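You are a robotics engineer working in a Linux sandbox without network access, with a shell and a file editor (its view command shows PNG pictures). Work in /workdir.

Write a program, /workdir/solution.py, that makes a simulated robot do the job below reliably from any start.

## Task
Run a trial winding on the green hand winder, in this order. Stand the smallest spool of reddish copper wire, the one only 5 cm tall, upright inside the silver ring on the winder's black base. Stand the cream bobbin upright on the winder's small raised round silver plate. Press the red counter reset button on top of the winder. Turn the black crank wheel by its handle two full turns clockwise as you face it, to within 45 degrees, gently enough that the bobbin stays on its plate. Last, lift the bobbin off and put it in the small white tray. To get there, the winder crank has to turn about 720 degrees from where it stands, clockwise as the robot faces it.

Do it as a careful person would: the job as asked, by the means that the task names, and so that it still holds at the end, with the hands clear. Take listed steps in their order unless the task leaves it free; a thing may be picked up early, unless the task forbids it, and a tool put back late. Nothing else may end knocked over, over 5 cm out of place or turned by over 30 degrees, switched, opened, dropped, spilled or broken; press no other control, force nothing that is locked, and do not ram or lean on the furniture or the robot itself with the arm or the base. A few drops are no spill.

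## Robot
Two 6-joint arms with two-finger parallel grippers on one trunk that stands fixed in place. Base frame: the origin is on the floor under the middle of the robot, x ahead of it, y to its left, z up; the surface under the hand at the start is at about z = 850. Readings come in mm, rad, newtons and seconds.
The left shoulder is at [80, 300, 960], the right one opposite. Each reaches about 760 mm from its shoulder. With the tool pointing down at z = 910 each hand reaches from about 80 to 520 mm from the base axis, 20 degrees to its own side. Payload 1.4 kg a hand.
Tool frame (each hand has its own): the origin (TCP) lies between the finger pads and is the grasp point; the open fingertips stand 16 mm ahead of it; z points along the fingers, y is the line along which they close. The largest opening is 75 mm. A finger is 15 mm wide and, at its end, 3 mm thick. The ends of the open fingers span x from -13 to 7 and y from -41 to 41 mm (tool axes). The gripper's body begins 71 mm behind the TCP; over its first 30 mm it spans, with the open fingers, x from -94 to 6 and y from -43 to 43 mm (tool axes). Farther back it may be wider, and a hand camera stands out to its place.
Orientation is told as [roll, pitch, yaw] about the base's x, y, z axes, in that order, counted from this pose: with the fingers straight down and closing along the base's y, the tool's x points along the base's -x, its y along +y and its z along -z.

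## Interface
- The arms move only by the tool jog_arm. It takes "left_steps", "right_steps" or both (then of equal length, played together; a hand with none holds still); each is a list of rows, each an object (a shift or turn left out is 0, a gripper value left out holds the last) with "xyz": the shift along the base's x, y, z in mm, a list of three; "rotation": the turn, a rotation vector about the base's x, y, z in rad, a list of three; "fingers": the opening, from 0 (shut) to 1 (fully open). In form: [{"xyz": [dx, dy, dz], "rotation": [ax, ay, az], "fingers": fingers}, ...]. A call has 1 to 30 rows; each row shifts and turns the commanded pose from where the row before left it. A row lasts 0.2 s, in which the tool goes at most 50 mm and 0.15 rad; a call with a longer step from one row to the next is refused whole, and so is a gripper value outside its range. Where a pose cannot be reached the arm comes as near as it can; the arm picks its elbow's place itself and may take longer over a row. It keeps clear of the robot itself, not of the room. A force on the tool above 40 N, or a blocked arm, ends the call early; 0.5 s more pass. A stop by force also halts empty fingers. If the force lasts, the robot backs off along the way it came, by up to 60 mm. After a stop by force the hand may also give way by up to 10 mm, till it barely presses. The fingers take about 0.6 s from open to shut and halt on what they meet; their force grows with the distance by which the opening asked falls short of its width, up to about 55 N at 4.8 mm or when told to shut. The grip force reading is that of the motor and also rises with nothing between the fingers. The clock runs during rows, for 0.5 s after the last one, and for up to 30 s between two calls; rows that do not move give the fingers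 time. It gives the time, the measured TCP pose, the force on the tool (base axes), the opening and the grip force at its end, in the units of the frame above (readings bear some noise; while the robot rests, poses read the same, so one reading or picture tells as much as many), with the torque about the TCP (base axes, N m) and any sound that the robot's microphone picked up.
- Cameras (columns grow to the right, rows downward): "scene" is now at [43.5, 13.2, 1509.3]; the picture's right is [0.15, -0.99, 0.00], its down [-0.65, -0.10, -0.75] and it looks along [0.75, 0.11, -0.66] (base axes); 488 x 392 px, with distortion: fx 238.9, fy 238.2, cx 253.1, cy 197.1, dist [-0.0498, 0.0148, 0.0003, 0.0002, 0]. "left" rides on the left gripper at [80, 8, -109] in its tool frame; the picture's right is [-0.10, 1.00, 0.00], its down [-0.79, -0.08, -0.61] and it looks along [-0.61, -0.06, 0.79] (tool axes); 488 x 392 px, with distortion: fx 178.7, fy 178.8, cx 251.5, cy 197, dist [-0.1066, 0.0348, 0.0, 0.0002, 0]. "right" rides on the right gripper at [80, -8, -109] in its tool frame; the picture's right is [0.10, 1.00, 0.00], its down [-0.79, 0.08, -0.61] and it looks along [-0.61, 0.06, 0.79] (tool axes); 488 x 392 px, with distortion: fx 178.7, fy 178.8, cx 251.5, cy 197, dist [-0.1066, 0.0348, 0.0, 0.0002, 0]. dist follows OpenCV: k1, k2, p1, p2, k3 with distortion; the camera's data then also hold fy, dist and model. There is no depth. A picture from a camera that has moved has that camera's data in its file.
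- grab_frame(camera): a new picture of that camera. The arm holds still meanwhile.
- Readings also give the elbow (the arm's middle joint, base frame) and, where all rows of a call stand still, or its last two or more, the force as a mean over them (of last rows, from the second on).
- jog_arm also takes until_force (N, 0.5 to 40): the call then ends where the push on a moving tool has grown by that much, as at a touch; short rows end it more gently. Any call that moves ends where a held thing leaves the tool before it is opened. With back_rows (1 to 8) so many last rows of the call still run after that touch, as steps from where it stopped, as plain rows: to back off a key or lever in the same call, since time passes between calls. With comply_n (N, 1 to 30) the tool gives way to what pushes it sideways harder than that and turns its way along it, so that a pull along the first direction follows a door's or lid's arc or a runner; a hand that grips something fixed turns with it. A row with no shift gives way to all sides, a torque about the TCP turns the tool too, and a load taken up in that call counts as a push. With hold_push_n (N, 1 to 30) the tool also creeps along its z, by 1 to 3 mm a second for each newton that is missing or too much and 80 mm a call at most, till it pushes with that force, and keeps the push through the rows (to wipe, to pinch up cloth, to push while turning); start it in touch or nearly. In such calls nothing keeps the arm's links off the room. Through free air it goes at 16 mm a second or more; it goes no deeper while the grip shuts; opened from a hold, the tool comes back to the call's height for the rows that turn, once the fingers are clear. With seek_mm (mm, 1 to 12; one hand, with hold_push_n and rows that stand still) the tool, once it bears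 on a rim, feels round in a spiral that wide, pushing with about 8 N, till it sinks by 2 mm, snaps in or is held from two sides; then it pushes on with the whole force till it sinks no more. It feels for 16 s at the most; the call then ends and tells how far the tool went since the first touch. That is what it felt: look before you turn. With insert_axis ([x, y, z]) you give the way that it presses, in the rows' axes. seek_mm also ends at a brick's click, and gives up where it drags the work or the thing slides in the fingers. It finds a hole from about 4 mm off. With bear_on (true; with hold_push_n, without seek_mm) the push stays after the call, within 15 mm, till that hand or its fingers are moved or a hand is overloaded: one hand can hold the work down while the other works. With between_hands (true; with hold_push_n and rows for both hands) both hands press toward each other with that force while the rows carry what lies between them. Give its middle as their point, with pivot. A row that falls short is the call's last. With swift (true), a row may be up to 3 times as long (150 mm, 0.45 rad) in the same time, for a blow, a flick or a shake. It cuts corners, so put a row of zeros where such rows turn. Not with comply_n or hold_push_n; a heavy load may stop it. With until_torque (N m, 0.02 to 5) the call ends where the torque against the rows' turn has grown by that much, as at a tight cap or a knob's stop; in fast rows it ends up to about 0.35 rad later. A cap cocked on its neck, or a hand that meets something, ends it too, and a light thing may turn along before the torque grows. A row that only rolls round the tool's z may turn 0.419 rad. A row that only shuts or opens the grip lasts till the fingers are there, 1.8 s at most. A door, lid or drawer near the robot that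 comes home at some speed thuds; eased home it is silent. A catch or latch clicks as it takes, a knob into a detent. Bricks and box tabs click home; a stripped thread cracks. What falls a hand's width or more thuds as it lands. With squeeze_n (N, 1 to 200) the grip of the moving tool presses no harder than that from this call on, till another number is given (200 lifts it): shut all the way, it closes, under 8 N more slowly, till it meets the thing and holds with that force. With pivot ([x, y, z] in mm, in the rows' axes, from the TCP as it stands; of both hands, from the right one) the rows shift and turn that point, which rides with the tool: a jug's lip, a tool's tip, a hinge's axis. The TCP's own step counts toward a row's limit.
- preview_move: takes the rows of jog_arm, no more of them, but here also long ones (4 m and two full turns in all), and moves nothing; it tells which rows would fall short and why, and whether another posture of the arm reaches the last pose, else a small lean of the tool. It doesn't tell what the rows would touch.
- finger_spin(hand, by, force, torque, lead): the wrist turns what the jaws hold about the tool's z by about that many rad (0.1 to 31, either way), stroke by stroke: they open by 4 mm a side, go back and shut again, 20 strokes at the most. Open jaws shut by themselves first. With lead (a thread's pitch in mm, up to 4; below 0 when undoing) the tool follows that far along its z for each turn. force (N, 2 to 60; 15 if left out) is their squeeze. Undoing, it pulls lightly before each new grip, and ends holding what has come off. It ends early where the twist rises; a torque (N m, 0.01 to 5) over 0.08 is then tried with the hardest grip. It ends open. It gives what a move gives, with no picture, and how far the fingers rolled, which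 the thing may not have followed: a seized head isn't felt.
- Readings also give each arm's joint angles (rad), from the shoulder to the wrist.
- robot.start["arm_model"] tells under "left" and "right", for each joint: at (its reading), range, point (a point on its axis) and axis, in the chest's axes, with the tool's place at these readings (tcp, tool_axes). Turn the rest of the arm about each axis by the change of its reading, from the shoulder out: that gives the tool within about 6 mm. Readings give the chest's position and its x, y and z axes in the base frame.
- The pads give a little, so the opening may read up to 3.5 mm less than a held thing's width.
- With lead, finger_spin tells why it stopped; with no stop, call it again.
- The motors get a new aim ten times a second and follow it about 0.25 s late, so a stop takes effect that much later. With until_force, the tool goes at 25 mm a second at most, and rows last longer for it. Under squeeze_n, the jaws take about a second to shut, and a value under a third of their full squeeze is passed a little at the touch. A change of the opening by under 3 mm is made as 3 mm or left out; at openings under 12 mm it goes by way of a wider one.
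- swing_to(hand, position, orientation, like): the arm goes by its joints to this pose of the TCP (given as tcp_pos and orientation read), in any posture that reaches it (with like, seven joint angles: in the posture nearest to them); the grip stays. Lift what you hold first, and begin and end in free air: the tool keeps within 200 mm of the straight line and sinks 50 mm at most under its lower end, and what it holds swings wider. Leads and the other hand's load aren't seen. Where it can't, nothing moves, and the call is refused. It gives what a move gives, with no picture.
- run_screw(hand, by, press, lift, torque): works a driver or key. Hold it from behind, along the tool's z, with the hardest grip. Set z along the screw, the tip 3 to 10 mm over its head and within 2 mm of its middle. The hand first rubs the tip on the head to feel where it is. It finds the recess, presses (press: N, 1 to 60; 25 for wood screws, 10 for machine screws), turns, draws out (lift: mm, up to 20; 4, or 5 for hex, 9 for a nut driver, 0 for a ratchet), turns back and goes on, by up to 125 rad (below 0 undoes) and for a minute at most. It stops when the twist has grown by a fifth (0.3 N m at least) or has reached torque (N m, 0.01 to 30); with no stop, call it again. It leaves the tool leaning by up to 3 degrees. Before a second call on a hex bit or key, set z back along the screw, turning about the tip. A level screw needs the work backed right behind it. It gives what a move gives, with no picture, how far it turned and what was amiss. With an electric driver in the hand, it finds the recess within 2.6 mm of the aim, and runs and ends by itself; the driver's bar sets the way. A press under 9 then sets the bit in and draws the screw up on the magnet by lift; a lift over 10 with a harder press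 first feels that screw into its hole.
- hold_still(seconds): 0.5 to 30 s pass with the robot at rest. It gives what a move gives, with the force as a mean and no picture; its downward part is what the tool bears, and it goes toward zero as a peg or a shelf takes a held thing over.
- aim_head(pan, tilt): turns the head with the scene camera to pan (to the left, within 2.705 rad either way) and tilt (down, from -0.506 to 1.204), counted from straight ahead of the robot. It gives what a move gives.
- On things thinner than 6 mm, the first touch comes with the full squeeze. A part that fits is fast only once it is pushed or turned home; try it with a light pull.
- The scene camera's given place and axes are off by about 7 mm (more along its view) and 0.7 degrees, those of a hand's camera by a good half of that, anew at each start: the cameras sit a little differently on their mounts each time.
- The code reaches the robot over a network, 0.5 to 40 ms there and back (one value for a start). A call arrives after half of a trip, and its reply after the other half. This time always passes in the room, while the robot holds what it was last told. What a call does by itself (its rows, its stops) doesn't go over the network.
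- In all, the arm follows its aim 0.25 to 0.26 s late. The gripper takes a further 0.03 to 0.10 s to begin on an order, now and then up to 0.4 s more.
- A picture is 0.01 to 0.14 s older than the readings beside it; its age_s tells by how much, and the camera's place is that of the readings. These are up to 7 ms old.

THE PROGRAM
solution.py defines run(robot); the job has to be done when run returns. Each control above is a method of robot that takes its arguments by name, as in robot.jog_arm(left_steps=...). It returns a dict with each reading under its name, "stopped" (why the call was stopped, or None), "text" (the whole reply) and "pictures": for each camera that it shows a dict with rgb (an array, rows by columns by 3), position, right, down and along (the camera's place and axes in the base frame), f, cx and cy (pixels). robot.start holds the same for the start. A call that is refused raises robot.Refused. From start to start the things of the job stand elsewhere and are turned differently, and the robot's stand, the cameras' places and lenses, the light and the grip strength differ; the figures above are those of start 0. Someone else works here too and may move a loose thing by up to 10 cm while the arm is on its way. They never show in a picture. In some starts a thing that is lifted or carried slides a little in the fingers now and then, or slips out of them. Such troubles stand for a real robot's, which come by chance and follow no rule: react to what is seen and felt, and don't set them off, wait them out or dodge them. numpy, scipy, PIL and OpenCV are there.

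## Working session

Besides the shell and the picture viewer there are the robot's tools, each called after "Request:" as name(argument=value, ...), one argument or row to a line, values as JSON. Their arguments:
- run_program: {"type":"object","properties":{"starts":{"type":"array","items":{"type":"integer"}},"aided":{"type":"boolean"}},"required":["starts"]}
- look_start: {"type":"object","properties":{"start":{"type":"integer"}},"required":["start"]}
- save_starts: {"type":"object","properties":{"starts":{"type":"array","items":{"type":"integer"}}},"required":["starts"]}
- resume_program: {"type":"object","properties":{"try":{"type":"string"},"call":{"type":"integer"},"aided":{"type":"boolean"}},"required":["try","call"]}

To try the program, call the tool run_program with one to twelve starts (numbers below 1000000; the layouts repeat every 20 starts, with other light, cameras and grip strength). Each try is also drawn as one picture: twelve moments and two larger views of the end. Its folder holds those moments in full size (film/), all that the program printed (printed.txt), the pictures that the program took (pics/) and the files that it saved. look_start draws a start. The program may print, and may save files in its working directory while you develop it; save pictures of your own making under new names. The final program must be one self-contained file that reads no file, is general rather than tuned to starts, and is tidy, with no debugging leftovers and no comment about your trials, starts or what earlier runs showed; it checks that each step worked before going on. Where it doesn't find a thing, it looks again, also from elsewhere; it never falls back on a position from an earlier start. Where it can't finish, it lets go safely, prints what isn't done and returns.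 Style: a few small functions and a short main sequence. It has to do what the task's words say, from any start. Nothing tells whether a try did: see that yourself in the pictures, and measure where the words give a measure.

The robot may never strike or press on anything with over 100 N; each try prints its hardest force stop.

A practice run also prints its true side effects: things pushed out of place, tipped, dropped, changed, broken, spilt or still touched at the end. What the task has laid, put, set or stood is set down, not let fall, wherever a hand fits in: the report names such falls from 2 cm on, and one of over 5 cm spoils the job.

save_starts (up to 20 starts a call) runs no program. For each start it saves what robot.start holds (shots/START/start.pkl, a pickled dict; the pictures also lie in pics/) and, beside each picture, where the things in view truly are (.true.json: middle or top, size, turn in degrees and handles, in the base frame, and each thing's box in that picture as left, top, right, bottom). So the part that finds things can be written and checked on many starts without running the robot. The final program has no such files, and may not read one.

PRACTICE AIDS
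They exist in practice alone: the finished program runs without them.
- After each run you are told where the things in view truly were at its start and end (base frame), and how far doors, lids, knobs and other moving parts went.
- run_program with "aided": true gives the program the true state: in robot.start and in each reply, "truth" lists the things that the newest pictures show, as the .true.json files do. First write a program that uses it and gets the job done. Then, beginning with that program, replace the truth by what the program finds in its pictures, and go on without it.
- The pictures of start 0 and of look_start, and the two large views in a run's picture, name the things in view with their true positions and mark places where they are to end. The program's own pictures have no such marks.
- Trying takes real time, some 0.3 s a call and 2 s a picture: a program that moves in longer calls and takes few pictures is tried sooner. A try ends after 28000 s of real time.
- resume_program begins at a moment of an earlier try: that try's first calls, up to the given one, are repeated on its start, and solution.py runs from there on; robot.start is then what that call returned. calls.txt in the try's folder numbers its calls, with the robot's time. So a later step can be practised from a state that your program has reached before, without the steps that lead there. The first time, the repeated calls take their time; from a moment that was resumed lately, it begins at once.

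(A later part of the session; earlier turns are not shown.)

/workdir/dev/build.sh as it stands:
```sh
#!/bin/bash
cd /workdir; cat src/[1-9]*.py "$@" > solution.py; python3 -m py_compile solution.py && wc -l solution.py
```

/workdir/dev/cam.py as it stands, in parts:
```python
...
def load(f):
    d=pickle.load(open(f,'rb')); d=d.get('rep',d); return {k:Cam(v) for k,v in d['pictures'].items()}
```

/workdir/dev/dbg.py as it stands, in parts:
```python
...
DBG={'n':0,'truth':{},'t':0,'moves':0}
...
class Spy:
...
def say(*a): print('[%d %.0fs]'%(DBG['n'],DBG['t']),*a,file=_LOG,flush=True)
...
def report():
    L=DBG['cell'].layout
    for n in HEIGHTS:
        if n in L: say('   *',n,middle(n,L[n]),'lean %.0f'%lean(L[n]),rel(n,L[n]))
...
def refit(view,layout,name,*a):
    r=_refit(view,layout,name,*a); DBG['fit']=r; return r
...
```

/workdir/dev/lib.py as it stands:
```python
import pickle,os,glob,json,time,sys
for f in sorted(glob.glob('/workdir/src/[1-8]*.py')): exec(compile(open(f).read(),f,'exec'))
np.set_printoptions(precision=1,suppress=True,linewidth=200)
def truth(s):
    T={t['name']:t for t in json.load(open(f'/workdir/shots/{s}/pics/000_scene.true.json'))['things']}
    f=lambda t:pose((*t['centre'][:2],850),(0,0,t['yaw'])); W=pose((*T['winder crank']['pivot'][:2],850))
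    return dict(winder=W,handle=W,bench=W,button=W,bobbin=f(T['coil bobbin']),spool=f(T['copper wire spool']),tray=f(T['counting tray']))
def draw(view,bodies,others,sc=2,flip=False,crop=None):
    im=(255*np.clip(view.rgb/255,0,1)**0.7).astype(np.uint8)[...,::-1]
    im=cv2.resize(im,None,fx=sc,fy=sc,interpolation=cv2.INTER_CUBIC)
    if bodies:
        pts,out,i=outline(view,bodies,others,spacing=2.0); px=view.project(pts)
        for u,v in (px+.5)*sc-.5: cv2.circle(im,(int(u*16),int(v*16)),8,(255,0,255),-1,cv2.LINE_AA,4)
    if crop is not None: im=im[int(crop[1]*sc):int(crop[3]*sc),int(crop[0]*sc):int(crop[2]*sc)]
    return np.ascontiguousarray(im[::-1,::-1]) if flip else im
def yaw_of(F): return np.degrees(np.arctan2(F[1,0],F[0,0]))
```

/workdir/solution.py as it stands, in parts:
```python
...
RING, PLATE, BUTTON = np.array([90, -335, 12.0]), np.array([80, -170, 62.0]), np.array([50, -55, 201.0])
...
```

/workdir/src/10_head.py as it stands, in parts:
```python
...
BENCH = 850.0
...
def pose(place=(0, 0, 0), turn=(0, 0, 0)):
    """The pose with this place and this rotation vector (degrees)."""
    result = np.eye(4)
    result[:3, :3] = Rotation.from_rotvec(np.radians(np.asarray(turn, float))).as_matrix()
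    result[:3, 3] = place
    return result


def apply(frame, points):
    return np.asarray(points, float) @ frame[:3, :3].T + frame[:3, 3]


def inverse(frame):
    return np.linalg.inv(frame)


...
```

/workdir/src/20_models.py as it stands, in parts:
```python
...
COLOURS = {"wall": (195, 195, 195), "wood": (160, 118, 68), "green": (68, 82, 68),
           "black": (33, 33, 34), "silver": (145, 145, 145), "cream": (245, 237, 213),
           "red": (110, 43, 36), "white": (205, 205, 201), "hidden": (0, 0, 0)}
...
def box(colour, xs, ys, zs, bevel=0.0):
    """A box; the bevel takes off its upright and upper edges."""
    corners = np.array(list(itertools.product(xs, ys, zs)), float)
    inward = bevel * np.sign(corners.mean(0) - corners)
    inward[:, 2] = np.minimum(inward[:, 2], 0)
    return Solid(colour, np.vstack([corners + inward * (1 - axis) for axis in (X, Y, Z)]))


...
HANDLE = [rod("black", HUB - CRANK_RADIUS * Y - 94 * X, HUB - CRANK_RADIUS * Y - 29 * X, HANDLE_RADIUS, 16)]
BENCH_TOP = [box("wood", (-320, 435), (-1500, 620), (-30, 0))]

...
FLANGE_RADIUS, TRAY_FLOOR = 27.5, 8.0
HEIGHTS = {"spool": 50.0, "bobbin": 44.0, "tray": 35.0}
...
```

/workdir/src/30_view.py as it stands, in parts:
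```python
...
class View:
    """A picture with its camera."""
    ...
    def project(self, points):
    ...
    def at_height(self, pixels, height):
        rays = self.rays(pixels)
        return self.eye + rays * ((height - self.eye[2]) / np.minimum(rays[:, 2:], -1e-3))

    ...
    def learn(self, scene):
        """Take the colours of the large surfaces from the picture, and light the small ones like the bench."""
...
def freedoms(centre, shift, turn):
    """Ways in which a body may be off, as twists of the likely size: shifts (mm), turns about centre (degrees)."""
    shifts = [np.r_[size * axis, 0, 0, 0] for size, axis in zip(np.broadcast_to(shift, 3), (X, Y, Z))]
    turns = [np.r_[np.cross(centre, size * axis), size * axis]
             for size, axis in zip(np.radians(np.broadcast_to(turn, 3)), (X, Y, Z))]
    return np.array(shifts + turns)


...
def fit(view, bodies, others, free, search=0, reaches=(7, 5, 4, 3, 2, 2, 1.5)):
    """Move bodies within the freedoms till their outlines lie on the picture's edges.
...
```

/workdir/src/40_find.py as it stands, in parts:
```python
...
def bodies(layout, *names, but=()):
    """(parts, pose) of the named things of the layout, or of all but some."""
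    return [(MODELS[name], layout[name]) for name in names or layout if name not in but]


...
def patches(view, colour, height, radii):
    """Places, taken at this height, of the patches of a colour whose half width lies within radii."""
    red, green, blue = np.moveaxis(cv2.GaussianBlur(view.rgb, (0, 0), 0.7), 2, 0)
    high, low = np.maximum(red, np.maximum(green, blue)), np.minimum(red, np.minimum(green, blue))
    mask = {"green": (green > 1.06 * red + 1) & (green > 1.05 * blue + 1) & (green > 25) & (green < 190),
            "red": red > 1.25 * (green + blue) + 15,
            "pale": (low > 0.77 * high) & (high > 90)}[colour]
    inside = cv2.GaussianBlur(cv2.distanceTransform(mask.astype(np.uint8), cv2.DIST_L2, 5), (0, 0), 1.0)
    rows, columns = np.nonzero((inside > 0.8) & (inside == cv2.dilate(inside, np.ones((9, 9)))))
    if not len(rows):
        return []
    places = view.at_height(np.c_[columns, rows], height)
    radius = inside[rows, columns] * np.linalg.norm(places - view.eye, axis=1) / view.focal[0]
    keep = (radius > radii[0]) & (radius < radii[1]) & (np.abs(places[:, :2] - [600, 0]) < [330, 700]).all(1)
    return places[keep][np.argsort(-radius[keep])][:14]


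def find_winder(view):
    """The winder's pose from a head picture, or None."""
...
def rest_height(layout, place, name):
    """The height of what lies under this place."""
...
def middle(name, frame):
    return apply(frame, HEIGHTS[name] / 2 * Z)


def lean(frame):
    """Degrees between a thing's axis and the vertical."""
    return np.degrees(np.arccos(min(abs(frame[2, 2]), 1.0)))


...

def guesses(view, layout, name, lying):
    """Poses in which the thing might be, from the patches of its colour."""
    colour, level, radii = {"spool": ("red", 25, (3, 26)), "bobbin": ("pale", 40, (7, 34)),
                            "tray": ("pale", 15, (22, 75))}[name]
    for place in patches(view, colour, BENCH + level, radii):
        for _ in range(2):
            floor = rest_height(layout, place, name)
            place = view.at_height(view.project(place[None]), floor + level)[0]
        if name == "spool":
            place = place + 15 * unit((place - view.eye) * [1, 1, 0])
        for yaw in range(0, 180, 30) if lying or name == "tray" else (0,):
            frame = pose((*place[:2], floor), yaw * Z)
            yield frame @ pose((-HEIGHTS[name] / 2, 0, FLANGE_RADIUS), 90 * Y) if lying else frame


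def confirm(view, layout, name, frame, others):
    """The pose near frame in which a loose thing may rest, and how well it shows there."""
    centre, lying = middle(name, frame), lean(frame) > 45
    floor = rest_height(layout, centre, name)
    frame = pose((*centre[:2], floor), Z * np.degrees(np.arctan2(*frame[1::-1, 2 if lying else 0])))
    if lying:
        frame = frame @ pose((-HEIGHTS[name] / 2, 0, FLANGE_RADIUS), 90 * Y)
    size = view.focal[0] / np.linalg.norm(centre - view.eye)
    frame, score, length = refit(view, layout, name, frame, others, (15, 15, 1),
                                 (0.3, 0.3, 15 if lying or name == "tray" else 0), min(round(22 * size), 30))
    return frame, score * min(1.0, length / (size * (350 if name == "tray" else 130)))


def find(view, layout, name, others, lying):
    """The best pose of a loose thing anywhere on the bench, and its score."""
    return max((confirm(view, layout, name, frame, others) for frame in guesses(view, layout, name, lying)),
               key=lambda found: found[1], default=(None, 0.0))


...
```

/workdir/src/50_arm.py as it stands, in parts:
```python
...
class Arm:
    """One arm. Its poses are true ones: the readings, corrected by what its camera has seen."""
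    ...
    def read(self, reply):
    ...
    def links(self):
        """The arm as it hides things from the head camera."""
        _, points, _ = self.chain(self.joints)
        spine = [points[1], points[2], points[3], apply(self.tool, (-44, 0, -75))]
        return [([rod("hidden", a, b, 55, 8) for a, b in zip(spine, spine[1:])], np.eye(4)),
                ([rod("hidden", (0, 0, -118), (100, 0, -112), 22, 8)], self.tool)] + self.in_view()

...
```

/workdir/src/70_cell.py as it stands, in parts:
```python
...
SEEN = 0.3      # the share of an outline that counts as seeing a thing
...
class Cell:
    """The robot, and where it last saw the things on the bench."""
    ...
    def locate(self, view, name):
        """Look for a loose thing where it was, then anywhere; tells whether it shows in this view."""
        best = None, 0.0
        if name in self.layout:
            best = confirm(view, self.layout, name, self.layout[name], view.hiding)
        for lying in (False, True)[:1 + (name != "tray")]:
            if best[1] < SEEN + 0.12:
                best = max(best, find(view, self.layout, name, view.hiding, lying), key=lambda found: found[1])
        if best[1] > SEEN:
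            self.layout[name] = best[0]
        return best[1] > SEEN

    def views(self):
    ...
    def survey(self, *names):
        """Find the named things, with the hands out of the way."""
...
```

View /workdir/dev/a.png

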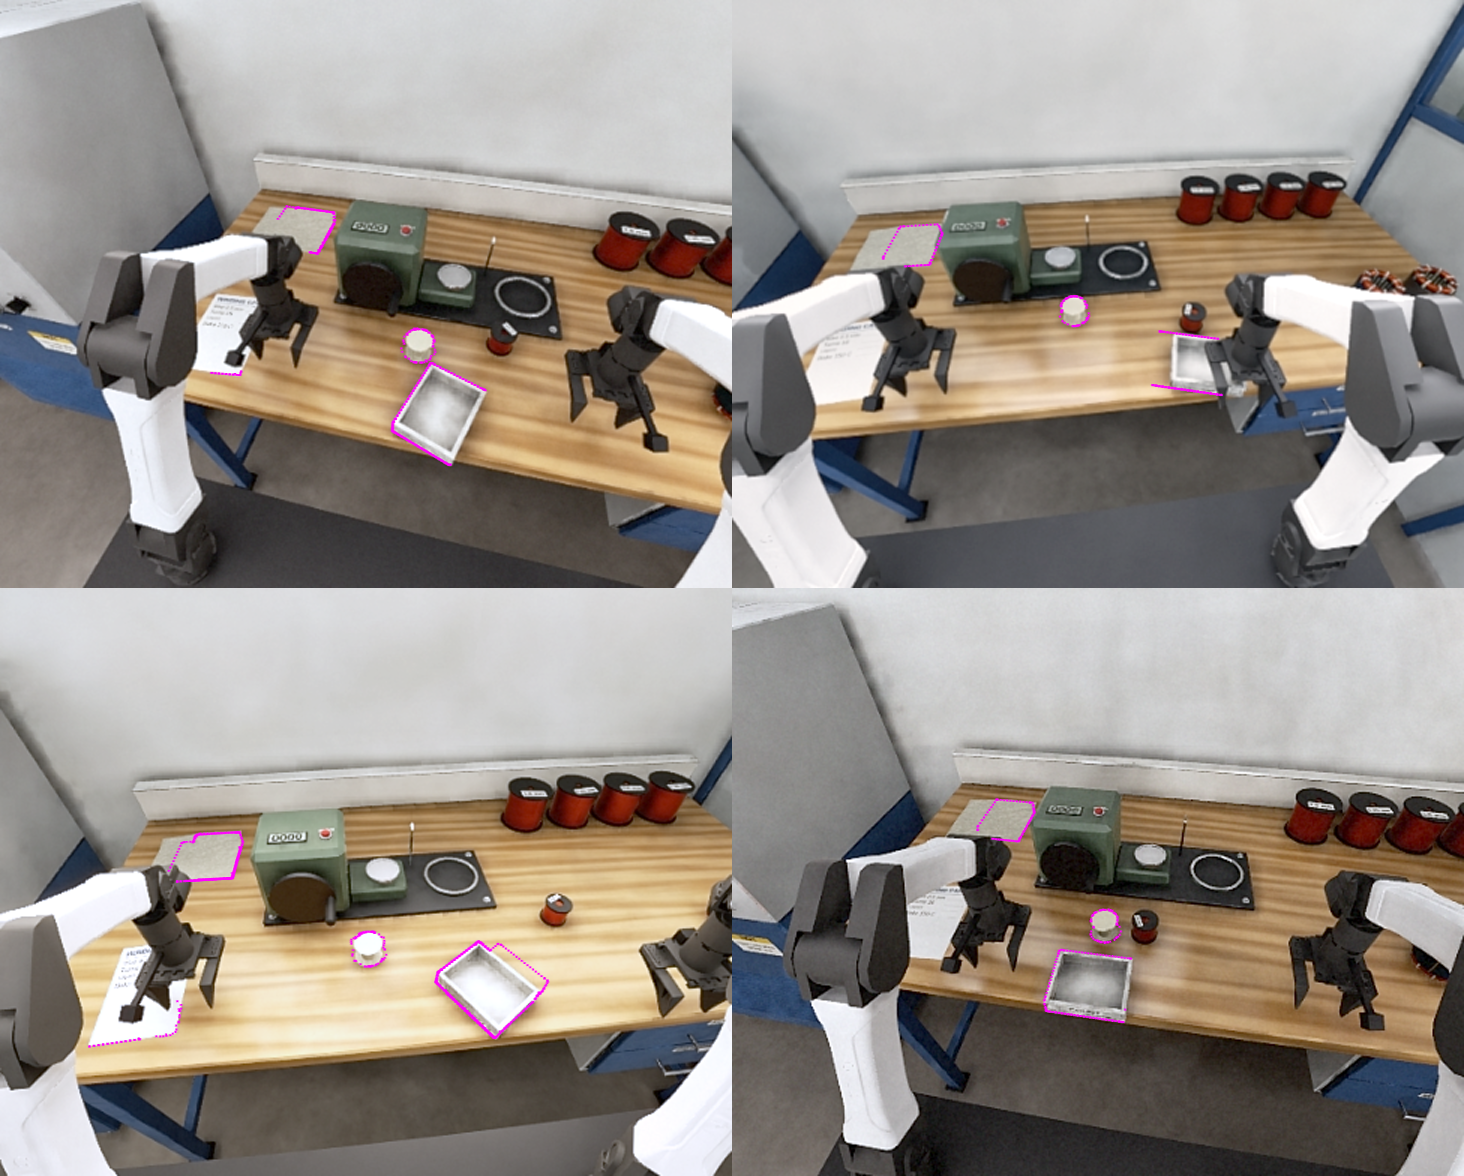

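```bash
cd /workdir; python3 - <<'E'
p='/workdir/src/20_models.py'; s=open(p).read()
s=s.replace('''"black": (33, 33, 34), "silver"''','''"black": (33, 33, 34), "floor": (85, 80, 78), "silver"''')
s=s.replace('''(-1500, 620), (-30, 0))]''','''(-1500, 620), (-30, 0)),
             box("floor", (-2000, 435), (-3000, 3000), (-BENCH - 10, -BENCH))]''')
open(p,'w').write(s)
p='/workdir/src/40_find.py'; s=open(p).read()
s=s.replace("(np.abs(places[:, :2] - [600, 0]) < [330, 700]).all(1)","(np.abs(places[:, :2] - [520, 0]) < [280, 700]).all(1)")
s=s.replace('''def guesses(view, layout, name, lying):
    """Poses in which the thing might be, from the patches of its colour."""''','''def resting(layout, name, place, yaw, lying):
    """The pose of a thing that stands, or lies on its side, with its middle over place."""
    frame = pose((*place[:2], rest_height(layout, place, name)), yaw * Z)
    return frame @ pose((-HEIGHTS[name] / 2, 0, FLANGE_RADIUS), 90 * Y) if lying else frame


def guesses(view, layout, name):
    """Poses in which the thing might stand, from the patches of its colour."""''')
s=s.replace('''        for yaw in range(0, 180, 30) if lying or name == "tray" else (0,):
            frame = pose((*place[:2], floor), yaw * Z)
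            yield frame @ pose((-HEIGHTS[name] / 2, 0, FLANGE_RADIUS), 90 * Y) if lying else frame
''','''        for yaw in range(0, 180, 30) if name == "tray" else (0,):
            yield resting(layout, name, place, yaw, False)
''')
s=s.replace('''            floor = rest_height(layout, place, name)
            place = view.at_height(view.project(place[None]), floor + level)[0]
''','''            place = view.at_height(view.project(place[None]), rest_height(layout, place, name) + level)[0]
''')
s=s.replace('''    floor = rest_height(layout, centre, name)
    frame = pose((*centre[:2], floor), Z * np.degrees(np.arctan2(*frame[1::-1, 2 if lying else 0])))
    if lying:
        frame = frame @ pose((-HEIGHTS[name] / 2, 0, FLANGE_RADIUS), 90 * Y)
''','''    frame = resting(layout, name, centre, np.degrees(np.arctan2(*frame[1::-1, 2 if lying else 0])), lying)
''')
s=s.replace('''def find(view, layout, name, others, lying):
    """The best pose of a loose thing anywhere on the bench, and its score."""
    return max((confirm(view, layout, name, frame, others) for frame in guesses(view, layout, name, lying)),
               key=lambda found: found[1], default=(None, 0.0))
''','''def find(view, layout, name, frames):
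    """The best pose of a loose thing, standing or lying, near any of these poses, and its score."""
    found = sorted((confirm(view, layout, name, frame) for frame in frames), key=lambda pair: -pair[1])
    for (frame, _), yaw in itertools.product(found[:2 * (name != "tray")], range(0, 180, 30)):
        frame, score = confirm(view, layout, name, resting(layout, name, middle(name, frame), yaw, True))
        found.append((frame, 0.92 * score))
    return max(found, key=lambda pair: pair[1], default=(None, 0.0))
''')
s=s.replace("def confirm(view, layout, name, frame, others):","def confirm(view, layout, name, frame):")
s=s.replace("refit(view, layout, name, frame, others, (15, 15, 1),","refit(view, layout, name, frame, view.hiding, (15, 15, 1),")
open(p,'w').write(s)
p='/workdir/src/70_cell.py'; s=open(p).read()
s=s.replace('''        best = None, 0.0
        if name in self.layout:
            best = confirm(view, self.layout, name, self.layout[name], view.hiding)
        for lying in (False, True)[:1 + (name != "tray")]:
            if best[1] < SEEN + 0.12:
                best = max(best, find(view, self.layout, name, view.hiding, lying), key=lambda found: found[1])
        if best[1] > SEEN:
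            self.layout[name] = best[0]
        return best[1] > SEEN
''','''        frames, score = [self.layout[name]] if name in self.layout else [], 0.0
        if frames:
            frame, score = confirm(view, self.layout, name, frames[0])
        if score < FOUND[name] + 0.1:
            frame, score = find(view, self.layout, name, frames + list(guesses(view, self.layout, name)))
        if score > FOUND[name]:
            self.layout[name] = frame
        return score > FOUND[name]
''')
s=s.replace('''GAZES =''','''FOUND = {"spool": 0.3, "bobbin": 0.45, "tray": 0.48}     # the same, where it might be anywhere
GAZES =''')
open(p,'w').write(s)
E
cat > dev/t5.py <<'E'
exec(open('/workdir/dev/lib.py').read())
class R: pass
for s in map(int,sys.argv[1:]):
    t=time.time(); r=R(); r.start=pickle.load(open(f'/workdir/shots/{s}/start.pkl','rb')); v=View(r.start['pictures']['scene']); F=truth(s)
    arms=[Arm(r,'right'),Arm(r,'left')]
    W=find_winder(v)
    if W is None: print(s,'no winder'); continue
    L=dict(winder=W,bench=W,handle=W,button=W); v.hiding=[b for a in arms for b in a.links()]; v.learn(bodies(L)+v.hiding)
    M,sc,l=fit(v,bodies(L,'winder'),bodies(L,but=['winder'])+v.hiding,freedoms(v.eye,6,.7),6); v.pose=inverse(M)@v.pose
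    o='%2d W %s %.1f %.2f'%(s,(W-F['winder'])[:2,3],yaw_of(W),sc)
    for n in('tray','spool','bobbin'):
        T=W@inverse(F['winder'])@F[n]; G=list(guesses(v,L,n))
        f,sc=find(v,L,n,G); _,bad=find(v,L,n,[g for g in G if np.linalg.norm((g-T)[:2,3])>90])
        o+=' | %s %.2f(%.0f,%.0f) bad %.2f'%(n[:3],sc,np.linalg.norm(middle(n,f)-middle(n,T)) if sc else 0,lean(f) if sc else 0,bad)
        L[n]=T
    print(o,'%.1fs'%(time.time()-t),flush=True)
E
python3 dev/t5.py 0 1 2 4 5 6 7 8 9 > /tmp/a.txt & python3 dev/t5.py 10 11 12 13 14 15 16 17 18 19 > /tmp/b.txt; wait; cat /tmp/a.txt /tmp/b.txt
cat > dev/e9.py <<'E'

def run(robot):
    robot=Spy(robot); cell=Cell(robot); DBG['moves']=0; DBG['cell']=cell
    cell.survey("tray","spool","bobbin"); report()
    for f,a in((press_button,()),(turn_crank,())):
        say('==',f.__name__,a); f(cell,*a); report()
E
dev/build.sh dev/dbg.py dev/e9.py
```

```text
 0 W [ 3.2 -3.2] -0.5 0.65 | tra 0.66(2,0) bad 0.33 | spo 0.67(1,0) bad 0.00 | bob 0.77(1,0) bad 0.26 9.4s
 1 W [ 4.3 -3.3] 0.2 0.67 | tra 0.62(1,0) bad 0.24 | spo 0.62(1,0) bad 0.00 | bob 0.79(0,0) bad 0.21 6.5s
 2 W [ 9.4 17.2] -0.5 0.62 | tra 0.52(28,0) bad 0.15 | spo 0.58(3,0) bad 0.00 | bob 0.79(3,0) bad 0.21 8.5s
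 4 W [-10.2  11.5] -0.0 0.62 | tra 0.79(3,0) bad 0.44 | spo 0.42(2,0) bad 0.00 | bob 0.84(2,0) bad 0.26 12.2s
 5 W [-7.7  6.6] -0.1 0.61 | tra 0.73(4,0) bad 0.41 | spo 0.62(3,0) bad 0.00 | bob 0.73(3,0) bad 0.25 5.7s
 6 W [-2.2  9.7] 0.1 0.62 | tra 0.64(2,0) bad 0.37 | spo 0.61(1,0) bad 0.00 | bob 0.81(2,0) bad 0.23 7.4s
 7 W [3.5 6.6] 0.4 0.56 | tra 0.76(2,0) bad 0.16 | spo 0.58(3,0) bad 0.00 | bob 0.80(1,0) bad 0.24 6.0s
 8 W [-5.2  3.5] 0.0 0.61 | tra 0.60(1,0) bad 0.19 | spo 0.53(3,0) bad 0.00 | bob 0.67(1,0) bad 0.38 3.9s
 9 W [13.  -5.8] -0.3 0.66 | tra 0.71(1,0) bad 0.35 | spo 0.60(1,0) bad 0.00 | bob 0.80(1,0) bad 0.19 7.9s
10 W [10.7 -8.6] -0.9 0.62 | tra 0.61(1,0) bad 0.11 | spo 0.64(0,0) bad 0.00 | bob 0.70(1,0) bad 0.26 5.1s
11 W [  5.5 -15.1] -0.6 0.60 | tra 0.61(1,0) bad 0.20 | spo 0.45(2,0) bad 0.00 | bob 0.76(1,0) bad 0.30 9.7s
12 W [-13.3   3.8] 0.3 0.61 | tra 0.72(2,0) bad 0.34 | spo 0.61(3,0) bad 0.00 | bob 0.75(1,0) bad 0.25 10.9s
13 W [4.7 3.6] -0.1 0.59 | tra 0.73(3,0) bad 0.12 | spo 0.51(3,0) bad 0.00 | bob 0.77(3,0) bad 0.26 12.2s
14 W [ 6.9 -1.7] 0.3 0.64 | tra 0.73(1,0) bad 0.50 | spo 0.70(1,0) bad 0.00 | bob 0.86(0,0) bad 0.45 8.8s
15 W [5.  3.4] 0.6 0.59 | tra 0.69(1,0) bad 0.14 | spo 0.55(2,0) bad 0.00 | bob 0.77(1,0) bad 0.31 6.6s
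16 W [14.3  1.4] -0.1 0.67 | tra 0.44(1,0) bad 0.00 | spo 0.64(1,0) bad 0.00 | bob 0.62(0,0) bad 0.30 3.3s
17 W [-2.  -7.8] -0.2 0.66 | tra 0.66(1,0) bad 0.12 | spo 0.70(2,0) bad 0.00 | bob 0.79(1,0) bad 0.24 6.6s
18 W [2.  3.4] -0.3 0.60 | tra 0.63(3,0) bad 0.16 | spo 0.55(2,0) bad 0.00 | bob 0.75(1,0) bad 0.28 4.6s
19 W [-8.9 10.4] -0.3 0.60 | tra 0.74(3,0) bad 0.17 | spo 0.60(2,0) bad 0.00 | bob 0.74(3,0) bad 0.00 4.6s
1276 solution.py
```

Request:
run_program(
  starts=[0,1],
  aided=true,
)

```text
start 0: the program ran to its end; ended at 321 s after 176 calls; force stops 0; side effects: none; picture: runs/013_start0/film.png
truly, at the start (base frame, mm): copper wire spool middle [556.0, -139.0, 875.0], turned -79.0 degrees; spool stand top [740.0, -235.0, 862.0], turned -90.0 degrees; coil bobbin middle [526.0, -12.0, 872.0], turned -2.0 degrees; winder plate top [730.0, -70.0, 912.0], turned -90.0 degrees; winder crank middle [622.0, 94.0, 945.0], turned to 0.0 degrees (shut 0.0, open 360.0); counting tray middle [423.0, -143.0, 867.0], turned 88.0 degrees; winding card middle [510.0, 410.0, 850.0], its own corners [[400.0, 476.0, 850.0], [410.0, 329.0, 850.0], [620.0, 344.0, 850.0], [610.0, 491.0, 850.0]], 100% lying open; damp stator middle [550.0, -643.0, 886.0], turned -90.0 degrees; winding spindle middle [730.0, -70.0, 908.0], turned to 0.0 degrees (shut 0.0, open 360.0)
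truly, at the end (base frame, mm): copper wire spool middle [556.0, -139.0, 875.0], turned -79.0 degrees; spool stand top [740.0, -235.0, 862.0], turned -90.0 degrees; coil bobbin middle [526.0, -12.0, 872.0], turned -2.0 degrees; winder plate top [730.0, -70.0, 912.0], turned -124.0 degrees; counter reset button middle [700.0, 45.0, 1047.0], slid to -0.0 (shut 0.0, open 4.0); winder crank middle [622.0, 94.0, 945.0], turned to 715.8 degrees (shut 0.0, open 360.0); counting tray middle [423.0, -143.0, 867.0], turned 88.0 degrees; winding spindle middle [730.0, -70.0, 908.0], turned to 5726.3 degrees (shut 0.0, open 360.0); winding card middle [510.0, 410.0, 850.0], its own corners [[400.0, 476.0, 850.0], [410.0, 329.0, 850.0], [620.0, 344.0, 850.0], [610.0, 491.0, 850.0]], 100% lying open
truly, parts that move: winder crank turns from 0 (shut) to 360 (open) degrees: 0 at the start, 0 to 715.8 on the way, 715.8 at the end; winding spindle turns from 0 (shut) to 360 (open) degrees: 0 at the start, 0 to 5726.3 on the way, 5726.3 at the end; counter reset button slides from 0 (shut) to 4 (open) mm: -0 at the start, -0 to -0 on the way, -0 at the end

start 1: the program ran to its end; ended at 316 s after 179 calls; force stops 0; side effects: none; picture: runs/013_start1/film.png
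truly, at the start (base frame, mm): copper wire spool middle [523.0, -299.0, 875.0], turned 26.0 degrees; spool stand top [690.0, -285.0, 862.0], turned -90.0 degrees; coil bobbin middle [501.0, -165.0, 872.0], turned 121.0 degrees; winder plate top [680.0, -120.0, 912.0], turned -90.0 degrees; counter reset button middle [650.0, -5.0, 1047.0], slid to -0.0 (shut 0.0, open 4.0); winder crank middle [572.0, 44.0, 945.0], turned to 0.0 degrees (shut 0.0, open 360.0); counting tray middle [349.0, -147.0, 867.0], turned 93.0 degrees; winding card middle [460.0, 360.0, 850.0], its own corners [[350.0, 426.0, 850.0], [360.0, 279.0, 850.0], [570.0, 294.0, 850.0], [560.0, 441.0, 850.0]], 100% lying open; damp stator middle [500.0, -812.0, 886.0], turned -90.0 degrees; bobbins drawer middle [499.0, -800.0, 708.0], slid to 0.0 (shut 0.0, open 390.0); wedges drawer middle [499.0, -800.0, 573.0], slid to 0.0 (shut 0.0, open 390.0); stator middle [500.0, -962.0, 886.0], turned -90.0 degrees
truly, at the end (base frame, mm): copper wire spool middle [523.0, -299.0, 875.0], turned 26.0 degrees; spool stand top [690.0, -285.0, 862.0], turned -90.0 degrees; coil bobbin middle [501.0, -165.0, 872.0], turned 121.0 degrees; winder plate top [680.0, -120.0, 912.0], turned -127.0 degrees; counter reset button middle [650.0, -5.0, 1047.0], slid to -0.0 (shut 0.0, open 4.0); winder crank middle [572.0, 44.0, 945.0], turned to 715.4 degrees (shut 0.0, open 360.0); counting tray middle [349.0, -147.0, 867.0], turned 93.0 degrees; winding spindle middle [680.0, -120.0, 908.0], turned to 5723.1 degrees (shut 0.0, open 360.0); winding card middle [460.0, 360.0, 850.0], its own corners [[350.0, 426.0, 850.0], [360.0, 279.0, 850.0], [570.0, 294.0, 850.0], [560.0, 441.0, 850.0]], 100% lying open; drying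 oven switch middle [405.0, 880.0, 870.0], turned to 0.0 degrees (shut 0.0, open 90.0)
truly, parts that move: counter reset button slides from 0 (shut) to 4 (open) mm: -0 at the start, -0 to 3.5 on the way, -0 at the end; winder crank turns from 0 (shut) to 360 (open) degrees: 0 at the start, 0 to 715.4 on the way, 715.4 at the end; bobbins drawer slides from 0 (shut) to 390 (open) mm: 0 at the start, 0 to 0 on the way, 0 at the end; wedges drawer slides from 0 (shut) to 390 (open) mm: 0 at the start, 0 to 0 on the way, 0 at the end; winding spindle turns from 0 (shut) to 360 (open) degrees: 0 at the start, -0.2 to 5723.1 on the way, 5723.1 at the end; drying oven switch turns from 0 (shut) to 90 (open) degrees: 0 at the start, 0 to 0 on the way, 0 at the end
```

```bash
cd /workdir; for s in 0 1; do grep -v -E "locate|head|\* " runs/013_start$s/log.txt | cut -c1-230; echo; done
```

```text
[5 12s] == press_button ()
[8 22s] mount left True [1.7 4.7 5.2]
[10 24s] look left 0.51 tool [ 452.8   79.7 1071.5] [-28.   56.5  -0.1] corr [-1.1  2.7 -3. ] [ 0.9  1.2 -0.7]
[12 25s] look left 0.54 tool [ 452.9   79.7 1071.9] [-28.   56.5  -0.1] corr [0.1 0.  0.3] [-0.  0. -0.]
[16 37s] look left 0.62 tool [ 688.3   43.1 1093.6] [-22.5  80.4   0.3] corr [-1.4 -2.8 -2.5] [-0.   0.3 -0.4]
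[19 40s] look left 0.57 tool [ 690.1   42.8 1068.1] [-22.2  79.1   0.2] corr [ 1.6 -1.6  0.4] [0.  0.2 0.1]
[24 45s] look left 0.60 tool [ 691.    46.5 1060.2] [-22.2  80.8   0. ] corr [1.5 2.9 0.2] [ 0.2  0.3 -0. ]
[24 45s]    press tip [ 1.6  1.  -0.7] [-22.2  80.8   0. ] F [-8.   4.8  0.1] lead [  1.1  -1.9 -23.4] {'centre': [700.0, 45.0, 1047.0], 'now': -0.0, 'n': 18}
[27 47s] look left 0.64 tool [ 691.4   46.  1058.9] [-22.2  81.4   0.1] corr [ 0.3 -0.1  0.3] [ 0.1 -0.1 -0.2]
[27 47s]    press tip [ 2.1  0.6 -1.9] [-22.2  81.4   0.1] F [-8.2  4.8  2.1] lead [ -0.5  -2.8 -31. ] {'centre': [700.0, 45.0, 1047.0], 'now': -0.0, 'n': 18}
[30 50s] look left 0.63 tool [ 691.2   46.1 1058.4] [-21.5  81.4   0. ] corr [0.  0.7 0.7] [-0.2 -0.1  0.2]
[30 50s]    press tip [ 2.   0.8 -2.3] [-21.5  81.4   0. ] F [-15.    7.3  -0.2] lead [ -3.2  -2.5 -40.9] {'centre': [700.0, 45.0, 1047.0], 'now': -0.0, 'n': 18}
[31 51s] SOUND heard: click
[33 52s] look left 0.63 tool [ 691.2   45.9 1057.9] [-21.6  81.3   0.1] corr [ 0.2 -0.2  0.2] [0.2 0.1 0.1]
[33 52s]    press tip [ 1.9  0.5 -2.9] [-21.6  81.3   0.1] F [-12.9   5.2   1.1] lead [ -5.   -4.1 -47.6] {'centre': [700.0, 45.0, 1047.0], 'now': -0.0, 'n': 18}
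[36 55s] look left 0.62 tool [ 690.9   46.1 1057.5] [-21.8  81.1   0.1] corr [ 0.  -0.1  0.6] [-0.  -0.1  0.1]
[36 55s]    press tip [ 1.6  0.7 -3.3] [-21.8  81.1   0.1] F [-13.8   6.3  -0.2] lead [ -6.3  -4.6 -53.6] {'centre': [700.0, 45.0, 1047.0], 'now': -0.0, 'n': 18}
[39 57s] look left 0.62 tool [ 690.7   46.  1057.4] [-21.9  80.7   0.1] corr [0.3 0.  0.4] [-0.  -0.1 -0. ]
[39 57s]    press tip [ 1.3  0.6 -3.5] [-21.9  80.7   0.1] F [-15.3   6.7   1. ] lead [ -7.3  -5.2 -59.6] {'centre': [700.0, 45.0, 1047.0], 'now': -0.0, 'n': 18}
[42 59s] look left 0.62 tool [ 690.7   46.  1057. ] [-22.   80.6   0.1] corr [-0.1  0.2  0.2] [0.  0.1 0. ]
[42 59s]    press tip [ 1.3  0.6 -3.9] [-22.   80.6   0.1] F [-13.1   5.4   2.3] lead [ -8.7  -5.6 -65.2] {'centre': [700.0, 45.0, 1047.0], 'now': -0.0, 'n': 18}
[45 62s] look left 0.62 tool [ 690.7   46.  1057. ] [-22.   80.7   0.1] corr [0.  0.2 0.4] [ 0.  -0.1  0. ]
[45 62s]    press tip [ 1.3  0.6 -3.9] [-22.   80.7   0.1] F [-11.9   6.    3.9] lead [ -9.9  -6.1 -71. ] {'centre': [700.0, 45.0, 1047.0], 'now': -0.0, 'n': 18}
[48 64s] look left 0.63 tool [ 690.8   46.  1057. ] [-22.   80.8   0.1] corr [-0.   0.   0.3] [-0.   0.  -0.1]
[48 64s]    press tip [ 1.4  0.6 -3.9] [-22.   80.8   0.1] F [-11.8   6.2   5.4] lead [-11.1  -6.7 -76.6] {'centre': [700.0, 45.0, 1047.0], 'now': -0.0, 'n': 18}
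[51 66s] look left 0.63 tool [ 690.7   46.1 1056.9] [-21.9  81.    0. ] corr [-0.1  0.4  0.3] [-0.  -0.1  0. ]
[51 66s]    press tip [ 1.3  0.7 -4. ] [-21.9  81.    0. ] F [-14.7   7.9   2.6] lead [-12.4  -7.1 -82.1] {'centre': [700.0, 45.0, 1047.0], 'now': -0.0, 'n': 18}
[54 69s] look left 0.65 tool [ 690.8   45.9 1056.9] [-21.9  80.8   0.1] corr [0.1 0.1 0.3] [ 0.  -0.1 -0. ]
[54 69s]    press tip [ 1.4  0.5 -4. ] [-21.9  80.8   0.1] F [-17.7   8.9   4.1] lead [-13.6  -7.5 -87.6] {'centre': [700.0, 45.0, 1047.0], 'now': -0.0, 'n': 18}
[57 71s] look left 0.64 tool [ 690.8   45.9 1056.9] [-21.9  80.8   0.1] corr [0.  0.1 0.2] [-0. -0. -0.]
[57 71s]    press tip [ 1.4  0.6 -4. ] [-21.9  80.8   0.1] F [-14.    7.8   5. ] lead [-15.   -7.9 -93.3] {'centre': [700.0, 45.0, 1047.0], 'now': -0.0, 'n': 18}
[60 74s] look left 0.63 tool [ 690.8   45.8 1056.9] [-21.7  80.7   0.1] corr [0.1 0.1 0. ] [0.  0.  0.1]
[60 74s]    press tip [ 1.5  0.5 -4. ] [-21.7  80.7   0.1] F [-15.4   8.3   5.7] lead [-16.3  -8.2 -98.8] {'centre': [700.0, 45.0, 1047.0], 'now': -0.0, 'n': 18}
[63 76s] look left 0.63 tool [ 690.8   45.9 1056.9] [-21.7  80.8   0.1] corr [ 0.1 -0.1  0.5] [0.  0.  0.1]
[63 76s]    press tip [ 1.5  0.5 -4. ] [-21.7  80.8   0.1] F [-15.6   8.2   6.3] lead [ -17.5   -8.8 -104.2] {'centre': [700.0, 45.0, 1047.0], 'now': -0.0, 'n': 18}
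[66 82s] == turn_crank ()
[71 97s] mount right True [-4.  -0.6  5.7]
[73 98s] look right 0.56 tool [ 446.6 -149.  1068.9] [18.8 56.3  4.3] corr [-4.3 -6.1 -4.2] [ 3.   2.8 -2.4]
[75 99s] look right 0.59 tool [ 446.6 -149.2 1069. ] [18.9 56.3  4.3] corr [ 0.1 -0.2  0.1] [ 0. -0.  0.]
[78 107s] look right 0.47 tool [ 593.3 -105.6 1012.2] [69.  62.4 -0.3] corr [ 1.3 -1.2  0.5] [ 0.1 -0.1 -0.3]
[78 107s]    crank [[0.6, -0.06], [0.39, 163.9], [0.26, 155.69], [0.06, 142.53], [0.06, 136.64], [0.04, 12.73], [0.03, 264.92], [0.02, 289.48]] {'centre': [622.0, 94.0, 945.0], 'now': 0.0, 'n': 78}
[78 107s] crank plan left 48 -20
[85 128s] look left 0.52 tool [553.3  46.3 990.1] [-0.5 48.  -0.8] corr [-0.3 -3.4 -2.4] [-0.5 -0.1  0.1]
[88 131s] look left 0.48 tool [567.4  39.1 961.8] [-0.9 47.8 -0. ] corr [-1.1 -2.  -0.1] [-0.  -0.  -0.5]
[94 144s]    stroke -0 -> 60: 55 [-2.   2.  -0.2]
[100 157s]    stroke 55 -> 115: 115 [ 0.6  0.6 -2.5]
[106 169s]    stroke 115 -> 175: 173 [ 1.2 -1.5  1.6]
[111 182s]    stroke 173 -> 234: 229 [-0.1 -0.1  0.3]
[116 194s]    stroke 229 -> 290: 286 [ 0.3  0.5 -0.2]
[121 207s]    stroke 286 -> 348: 346 [-0.3 -0.3  0.4]
[127 221s]    stroke 346 -> 409: 401 [-0.7 -0.5 -0.3]
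[134 234s]    stroke 401 -> 465: 462 [ 0.3  0.  -1.4]
[142 250s]    stroke 462 -> 526: 518 [-0.1 -0.1  0.9]
[150 263s]    stroke 518 -> 569: 569 [ 0.9 -1.1 -0.6]
[156 275s]    stroke 569 -> 619: 618 [ 0.4 -1.6 -0.3]
[161 286s]    stroke 618 -> 669: 667 [-4.1  2.  -3. ]
[167 298s]    stroke 667 -> 720: 716 [-1.2 -0.5 -0.6]
[176 320s] look right 0.47 tool [ 592.7 -109.6 1010.5] [69.2 62.3  0.5] corr [ 1.8 -2.9 -0.4] [ 0.   0.  -0.2]
[176 320s]    crank [[0.65, 355.8], [0.65, -3.81], [0.39, 170.21], [0.39, 169.78], [0.3, 161.92], [0.09, 136.19], [0.06, 141.85], [0.06, 20.04]] {'centre': [622.0, 94.0, 945.0], 'now': 715.8, 'n': 176}

[5 11s] == press_button ()
[9 23s] mount left True [ 4.  -4.   2.2]
[11 24s] look left 0.52 tool [ 411.7   28.8 1064.1] [-32.3  54.8   3.9] corr [ 6.4  3.8 -7.6] [ 5.1 -0.3 -0.7]
[13 26s] look left 0.54 tool [ 411.9   28.9 1064.5] [-32.3  54.7   3.9] corr [0.2 0.1 0.4] [-0.   0.1 -0. ]
[17 37s] look left 0.48 tool [ 644.4   -2.8 1090.5] [-27.5  75.1   0.2] corr [ 1.3 -3.3 -3.2] [-0.1 -0.1 -0.4]
[22 42s] look left 0.56 tool [ 644.4   -0.1 1076.5] [-27.2  75.2   0. ] corr [-0.7  1.   1. ] [0.2 0.4 0.1]
[26 46s] look left 0.59 tool [ 645.8   -0.8 1061.7] [-27.1  76.4  -0.2] corr [1.3 3.1 1.4] [-0.2  0.1  0.5]
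[26 46s]    press tip [ 2.4  0.9 -0.2] [-27.1  76.4  -0.2] F [0.2 0.1 3.2] lead [  2.    1.7 -22.1] {'centre': [650.0, -5.0, 1047.0], 'now': 0.2, 'n': 26}
[29 48s] look left 0.59 tool [ 645.6   -0.6 1061.2] [-27.   76.3  -0.2] corr [0.5 0.7 0.7] [-0.1  0.   0. ]
[29 48s]    press tip [ 2.2  1.2 -0.8] [-27.   76.3  -0.2] F [-0.3  1.4  3.7] lead [ -0.5   1.6 -33.6] {'centre': [650.0, -5.0, 1047.0], 'now': 0.7, 'n': 29}
[32 51s] look left 0.60 tool [ 645.7   -0.9 1060.8] [-27.   76.3  -0.1] corr [0.2 0.3 0.3] [ 0.  -0.1  0.1]
[32 51s]    press tip [ 2.3  0.8 -1.2] [-27.   76.3  -0.1] F [-1.4  1.6  2.5] lead [ -2.8   0.1 -41.7] {'centre': [650.0, -5.0, 1046.0], 'now': 1.2, 'n': 32}
[35 53s] look left 0.57 tool [ 645.4   -0.6 1059.9] [-27.1  76.1   0.1] corr [-0.2  0.5  0.2] [-0.   0.   0.1]
[35 53s]    press tip [ 2.   1.2 -2.1] [-27.1  76.1   0.1] F [-1.9  1.9  4.3] lead [ -4.8  -0.6 -49. ] {'centre': [650.0, -5.0, 1045.0], 'now': 2.0, 'n': 35}
[36 54s] SOUND heard: click
[38 56s] look left 0.59 tool [ 645.4   -0.5 1059. ] [-27.1  76.    0.1] corr [0.3 0.3 0.6] [ 0.  -0.1  0. ]
[38 56s]    press tip [ 2.   1.3 -3. ] [-27.1  76.    0.1] F [-5.4  4.   2.5] lead [ -6.3  -1.9 -55.5] {'centre': [650.0, -5.0, 1045.0], 'now': 2.8, 'n': 38}
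[41 58s] look left 0.59 tool [ 645.6   -0.9 1058.5] [-27.1  75.9   0.2] corr [0.1 0.  0.6] [-0.  -0.2 -0.2]
[41 58s]    press tip [ 2.2  0.9 -3.5] [-27.1  75.9   0.2] F [-4.5  4.2  4.4] lead [ -8.3  -2.7 -61.1] {'centre': [650.0, -5.0, 1044.0], 'now': 3.5, 'n': 41}
[44 60s] look left 0.60 tool [ 645.7   -1.2 1058.5] [-27.2  75.9   0.3] corr [0.3 0.1 0.1] [ 0.  0. -0.]
[44 60s]    press tip [ 2.2  0.7 -3.5] [-27.2  75.9   0.3] F [-2.7  2.8  5.1] lead [-10.1  -3.3 -67.1] {'centre': [650.0, -5.0, 1044.0], 'now': 3.5, 'n': 44}
[47 63s] look left 0.58 tool [ 645.5   -0.7 1058.4] [-27.1  75.8   0.2] corr [-0.1  0.5  0.3] [-0.  0.  0.]
[47 63s]    press tip [ 2.1  1.1 -3.7] [-27.1  75.8   0.2] F [-5.9  5.2  5.6] lead [-12.2  -3.9 -73. ] {'centre': [650.0, -5.0, 1044.0], 'now': 3.5, 'n': 47}
[50 65s] look left 0.57 tool [ 645.5   -0.1 1058. ] [-27.   76.1  -0. ] corr [-0.4  1.4  0. ] [-0.1  0.2  0.2]
[50 65s]    press tip [ 2.1  1.7 -4. ] [-27.   76.1  -0. ] F [-2.1  3.   6.6] lead [-14.5  -4.2 -78.7] {'centre': [650.0, -5.0, 1044.0], 'now': 3.5, 'n': 50}
[53 67s] look left 0.57 tool [ 645.6   -0.2 1058. ] [-27.   76.1   0.1] corr [0.2 0.2 0.5] [-0. -0.  0.]
[53 67s]    press tip [ 2.1  1.7 -4. ] [-27.   76.1   0.1] F [-7.   5.1  5.9] lead [-16.2  -5.5 -84.1] {'centre': [650.0, -5.0, 1044.0], 'now': 3.5, 'n': 53}
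[56 70s] look left 0.58 tool [ 645.9   -0.6 1058.1] [-26.9  75.8   0.1] corr [ 0.4  0.1 -0. ] [ 0.  -0.1  0. ]
[56 70s]    press tip [ 2.4  1.2 -4. ] [-26.9  75.8   0.1] F [-5.5  5.4  7.5] lead [-18.1  -6.6 -89.8] {'centre': [650.0, -5.0, 1044.0], 'now': 3.5, 'n': 56}
[59 72s] look left 0.60 tool [ 645.8   -0.6 1058. ] [-27.   75.7   0.3] corr [0.1 0.4 0.5] [-0.  0.  0.]
[59 72s]    press tip [ 2.4  1.3 -4.1] [-27.   75.7   0.3] F [-4.9  5.7  7.7] lead [-20.3  -7.5 -95.1] {'centre': [650.0, -5.0, 1044.0], 'now': 3.5, 'n': 59}
[62 74s] look left 0.58 tool [ 646.2   -1.  1058.1] [-27.1  75.8   0.2] corr [0.4 0.1 0.4] [ 0.  -0.1 -0.1]
[62 74s]    press tip [ 2.7  0.8 -4. ] [-27.1  75.8   0.2] F [-6.3  6.4  7.3] lead [ -22.6   -8.3 -100.6] {'centre': [650.0, -5.0, 1044.0], 'now': 3.5, 'n': 62}
[65 76s] look left 0.55 tool [ 646.9   -2.1 1057.7] [-27.1  76.1   0.1] corr [-0.1  0.4 -0.2] [-0.1  0.   0.3]
[65 76s]    press tip [ 3.5 -0.3 -4.3] [-27.1  76.1   0.1] F [-5.2  6.2  7.2] lead [ -26.    -7.7 -106.3] {'centre': [650.0, -5.0, 1044.0], 'now': 3.5, 'n': 65}
[68 81s] == turn_crank ()
[73 98s] mount right True [0.1 3.3 6.6]
[75 99s] look right 0.39 tool [ 407.  -202.3 1080.1] [17.2 58.7 -1.5] corr [ 1.2 -9.4  8.3] [-1.2 -1.9 -1.7]
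[77 101s] look right 0.55 tool [ 405.3 -200.1 1078.6] [16.9 58.9 -1.8] corr [-1.7  2.2 -1.5] [-0.2 -0.3 -0.3]
[80 108s] look right 0.47 tool [ 547.6 -151.3 1011.8] [69.6 62.   1. ] corr [ 1.1  3.8 -0.1] [-0.   0.7 -0.1]
[80 108s]    crank [[0.56, 359.34], [0.56, -0.31], [0.36, 165.7], [0.36, 165.38], [0.24, 158.02], [0.06, 142.36], [0.04, 135.64], [0.04, 11.06]] {'centre': [572.0, 44.0, 945.0], 'now': 0.0, 'n': 80}
[80 108s] crank plan left 48 -10
[87 130s] look left 0.49 tool [502.7  -7.  989.4] [-0.6 47.6 -0.6] corr [-1.1 -6.9 -3.2] [-0.1  0.4 -0.7]
[90 133s] look left 0.45 tool [520.5  -8.4 961.9] [ 0.4 47.9  0.6] corr [-0.5 -2.1  1. ] [ 0.1 -0.1 -0.1]
[96 145s]    stroke -0 -> 60: 54 [ 4.1 -4.6 -0.2]
[102 158s]    stroke 54 -> 114: 113 [ 1.4 -0.4  1.8]
[109 170s]    stroke 113 -> 174: 167 [-0.9  1.1 -2. ]
[116 184s]    stroke 167 -> 229: 230 [-0.7  0.7 -2.2]
[122 197s]    stroke 230 -> 291: 289 [ 1.  -0.4  1.7]
[128 209s]    stroke 289 -> 351: 345 [-2.7  2.9 -3.4]
[134 222s]    stroke 345 -> 407: 399 [-0.2 -1.1  1.6]
[140 234s]    stroke 399 -> 463: 460 [ 1.1 -1.  -2.9]
[146 247s]    stroke 460 -> 525: 521 [ 0.4 -0.9  1.4]
[152 258s]    stroke 521 -> 571: 572 [-3.4  3.  -3.2]
[158 270s]    stroke 572 -> 621: 622 [-0.7 -0.1  1. ]
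[164 282s]    stroke 622 -> 671: 665 [-1.3  1.8 -2.2]
[170 294s]    stroke 665 -> 720: 716 [ 0.4 -1.7  1.9]
[179 316s] look right 0.49 tool [ 546.1 -155.5 1011.1] [69.5 61.9  0.3] corr [ 0.6 -1.8  0. ] [-0.1 -0.1 -0.2]
[179 316s]    crank [[0.67, 355.1], [0.67, -4.49], [0.36, 171.82], [0.36, 171.35], [0.34, 164.34], [0.09, 134.87], [0.06, 138.66], [0.06, 20.73]] {'centre': [572.0, 44.0, 945.0], 'now': 715.4, 'n': 179}
```

```bash
cd /workdir; cat > /tmp/x.py <<'E'
exec(open('/workdir/dev/lib.py').read())
rows=[]
for run,ns in(('013_start0',(19,24,33,63)),('013_start1',(22,26,38,65))):
    ims=[]
    for n in ns:
        d=pickle.load(open(f'/workdir/runs/{run}/look{n:03d}.pkl','rb')); v=View(d['pic']); v.pose=d['pose']
        c=v.project(apply(d['layout']['winder'],BUTTON)).astype(int)
        ims.append(draw(v,[],[],6,True,(c[0]-30,c[1]-35,c[0]+30,c[1]+30)))
    rows.append(np.hstack(ims))
cv2.imwrite('/workdir/dev/a.png',np.vstack(rows))
E
python3 /tmp/x.py; grep -n -i "click" runs/013_start0/calls.txt | head -3; sed -n 28,33p runs/013_start0/calls.txt | cut -c1-400
```

```text
28 48.9 s jog_arm
29 49.9 s hold_still
30 50.0 s grab_frame
31 51.2 s jog_arm
32 52.3 s hold_still
33 52.3 s grab_frame
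```

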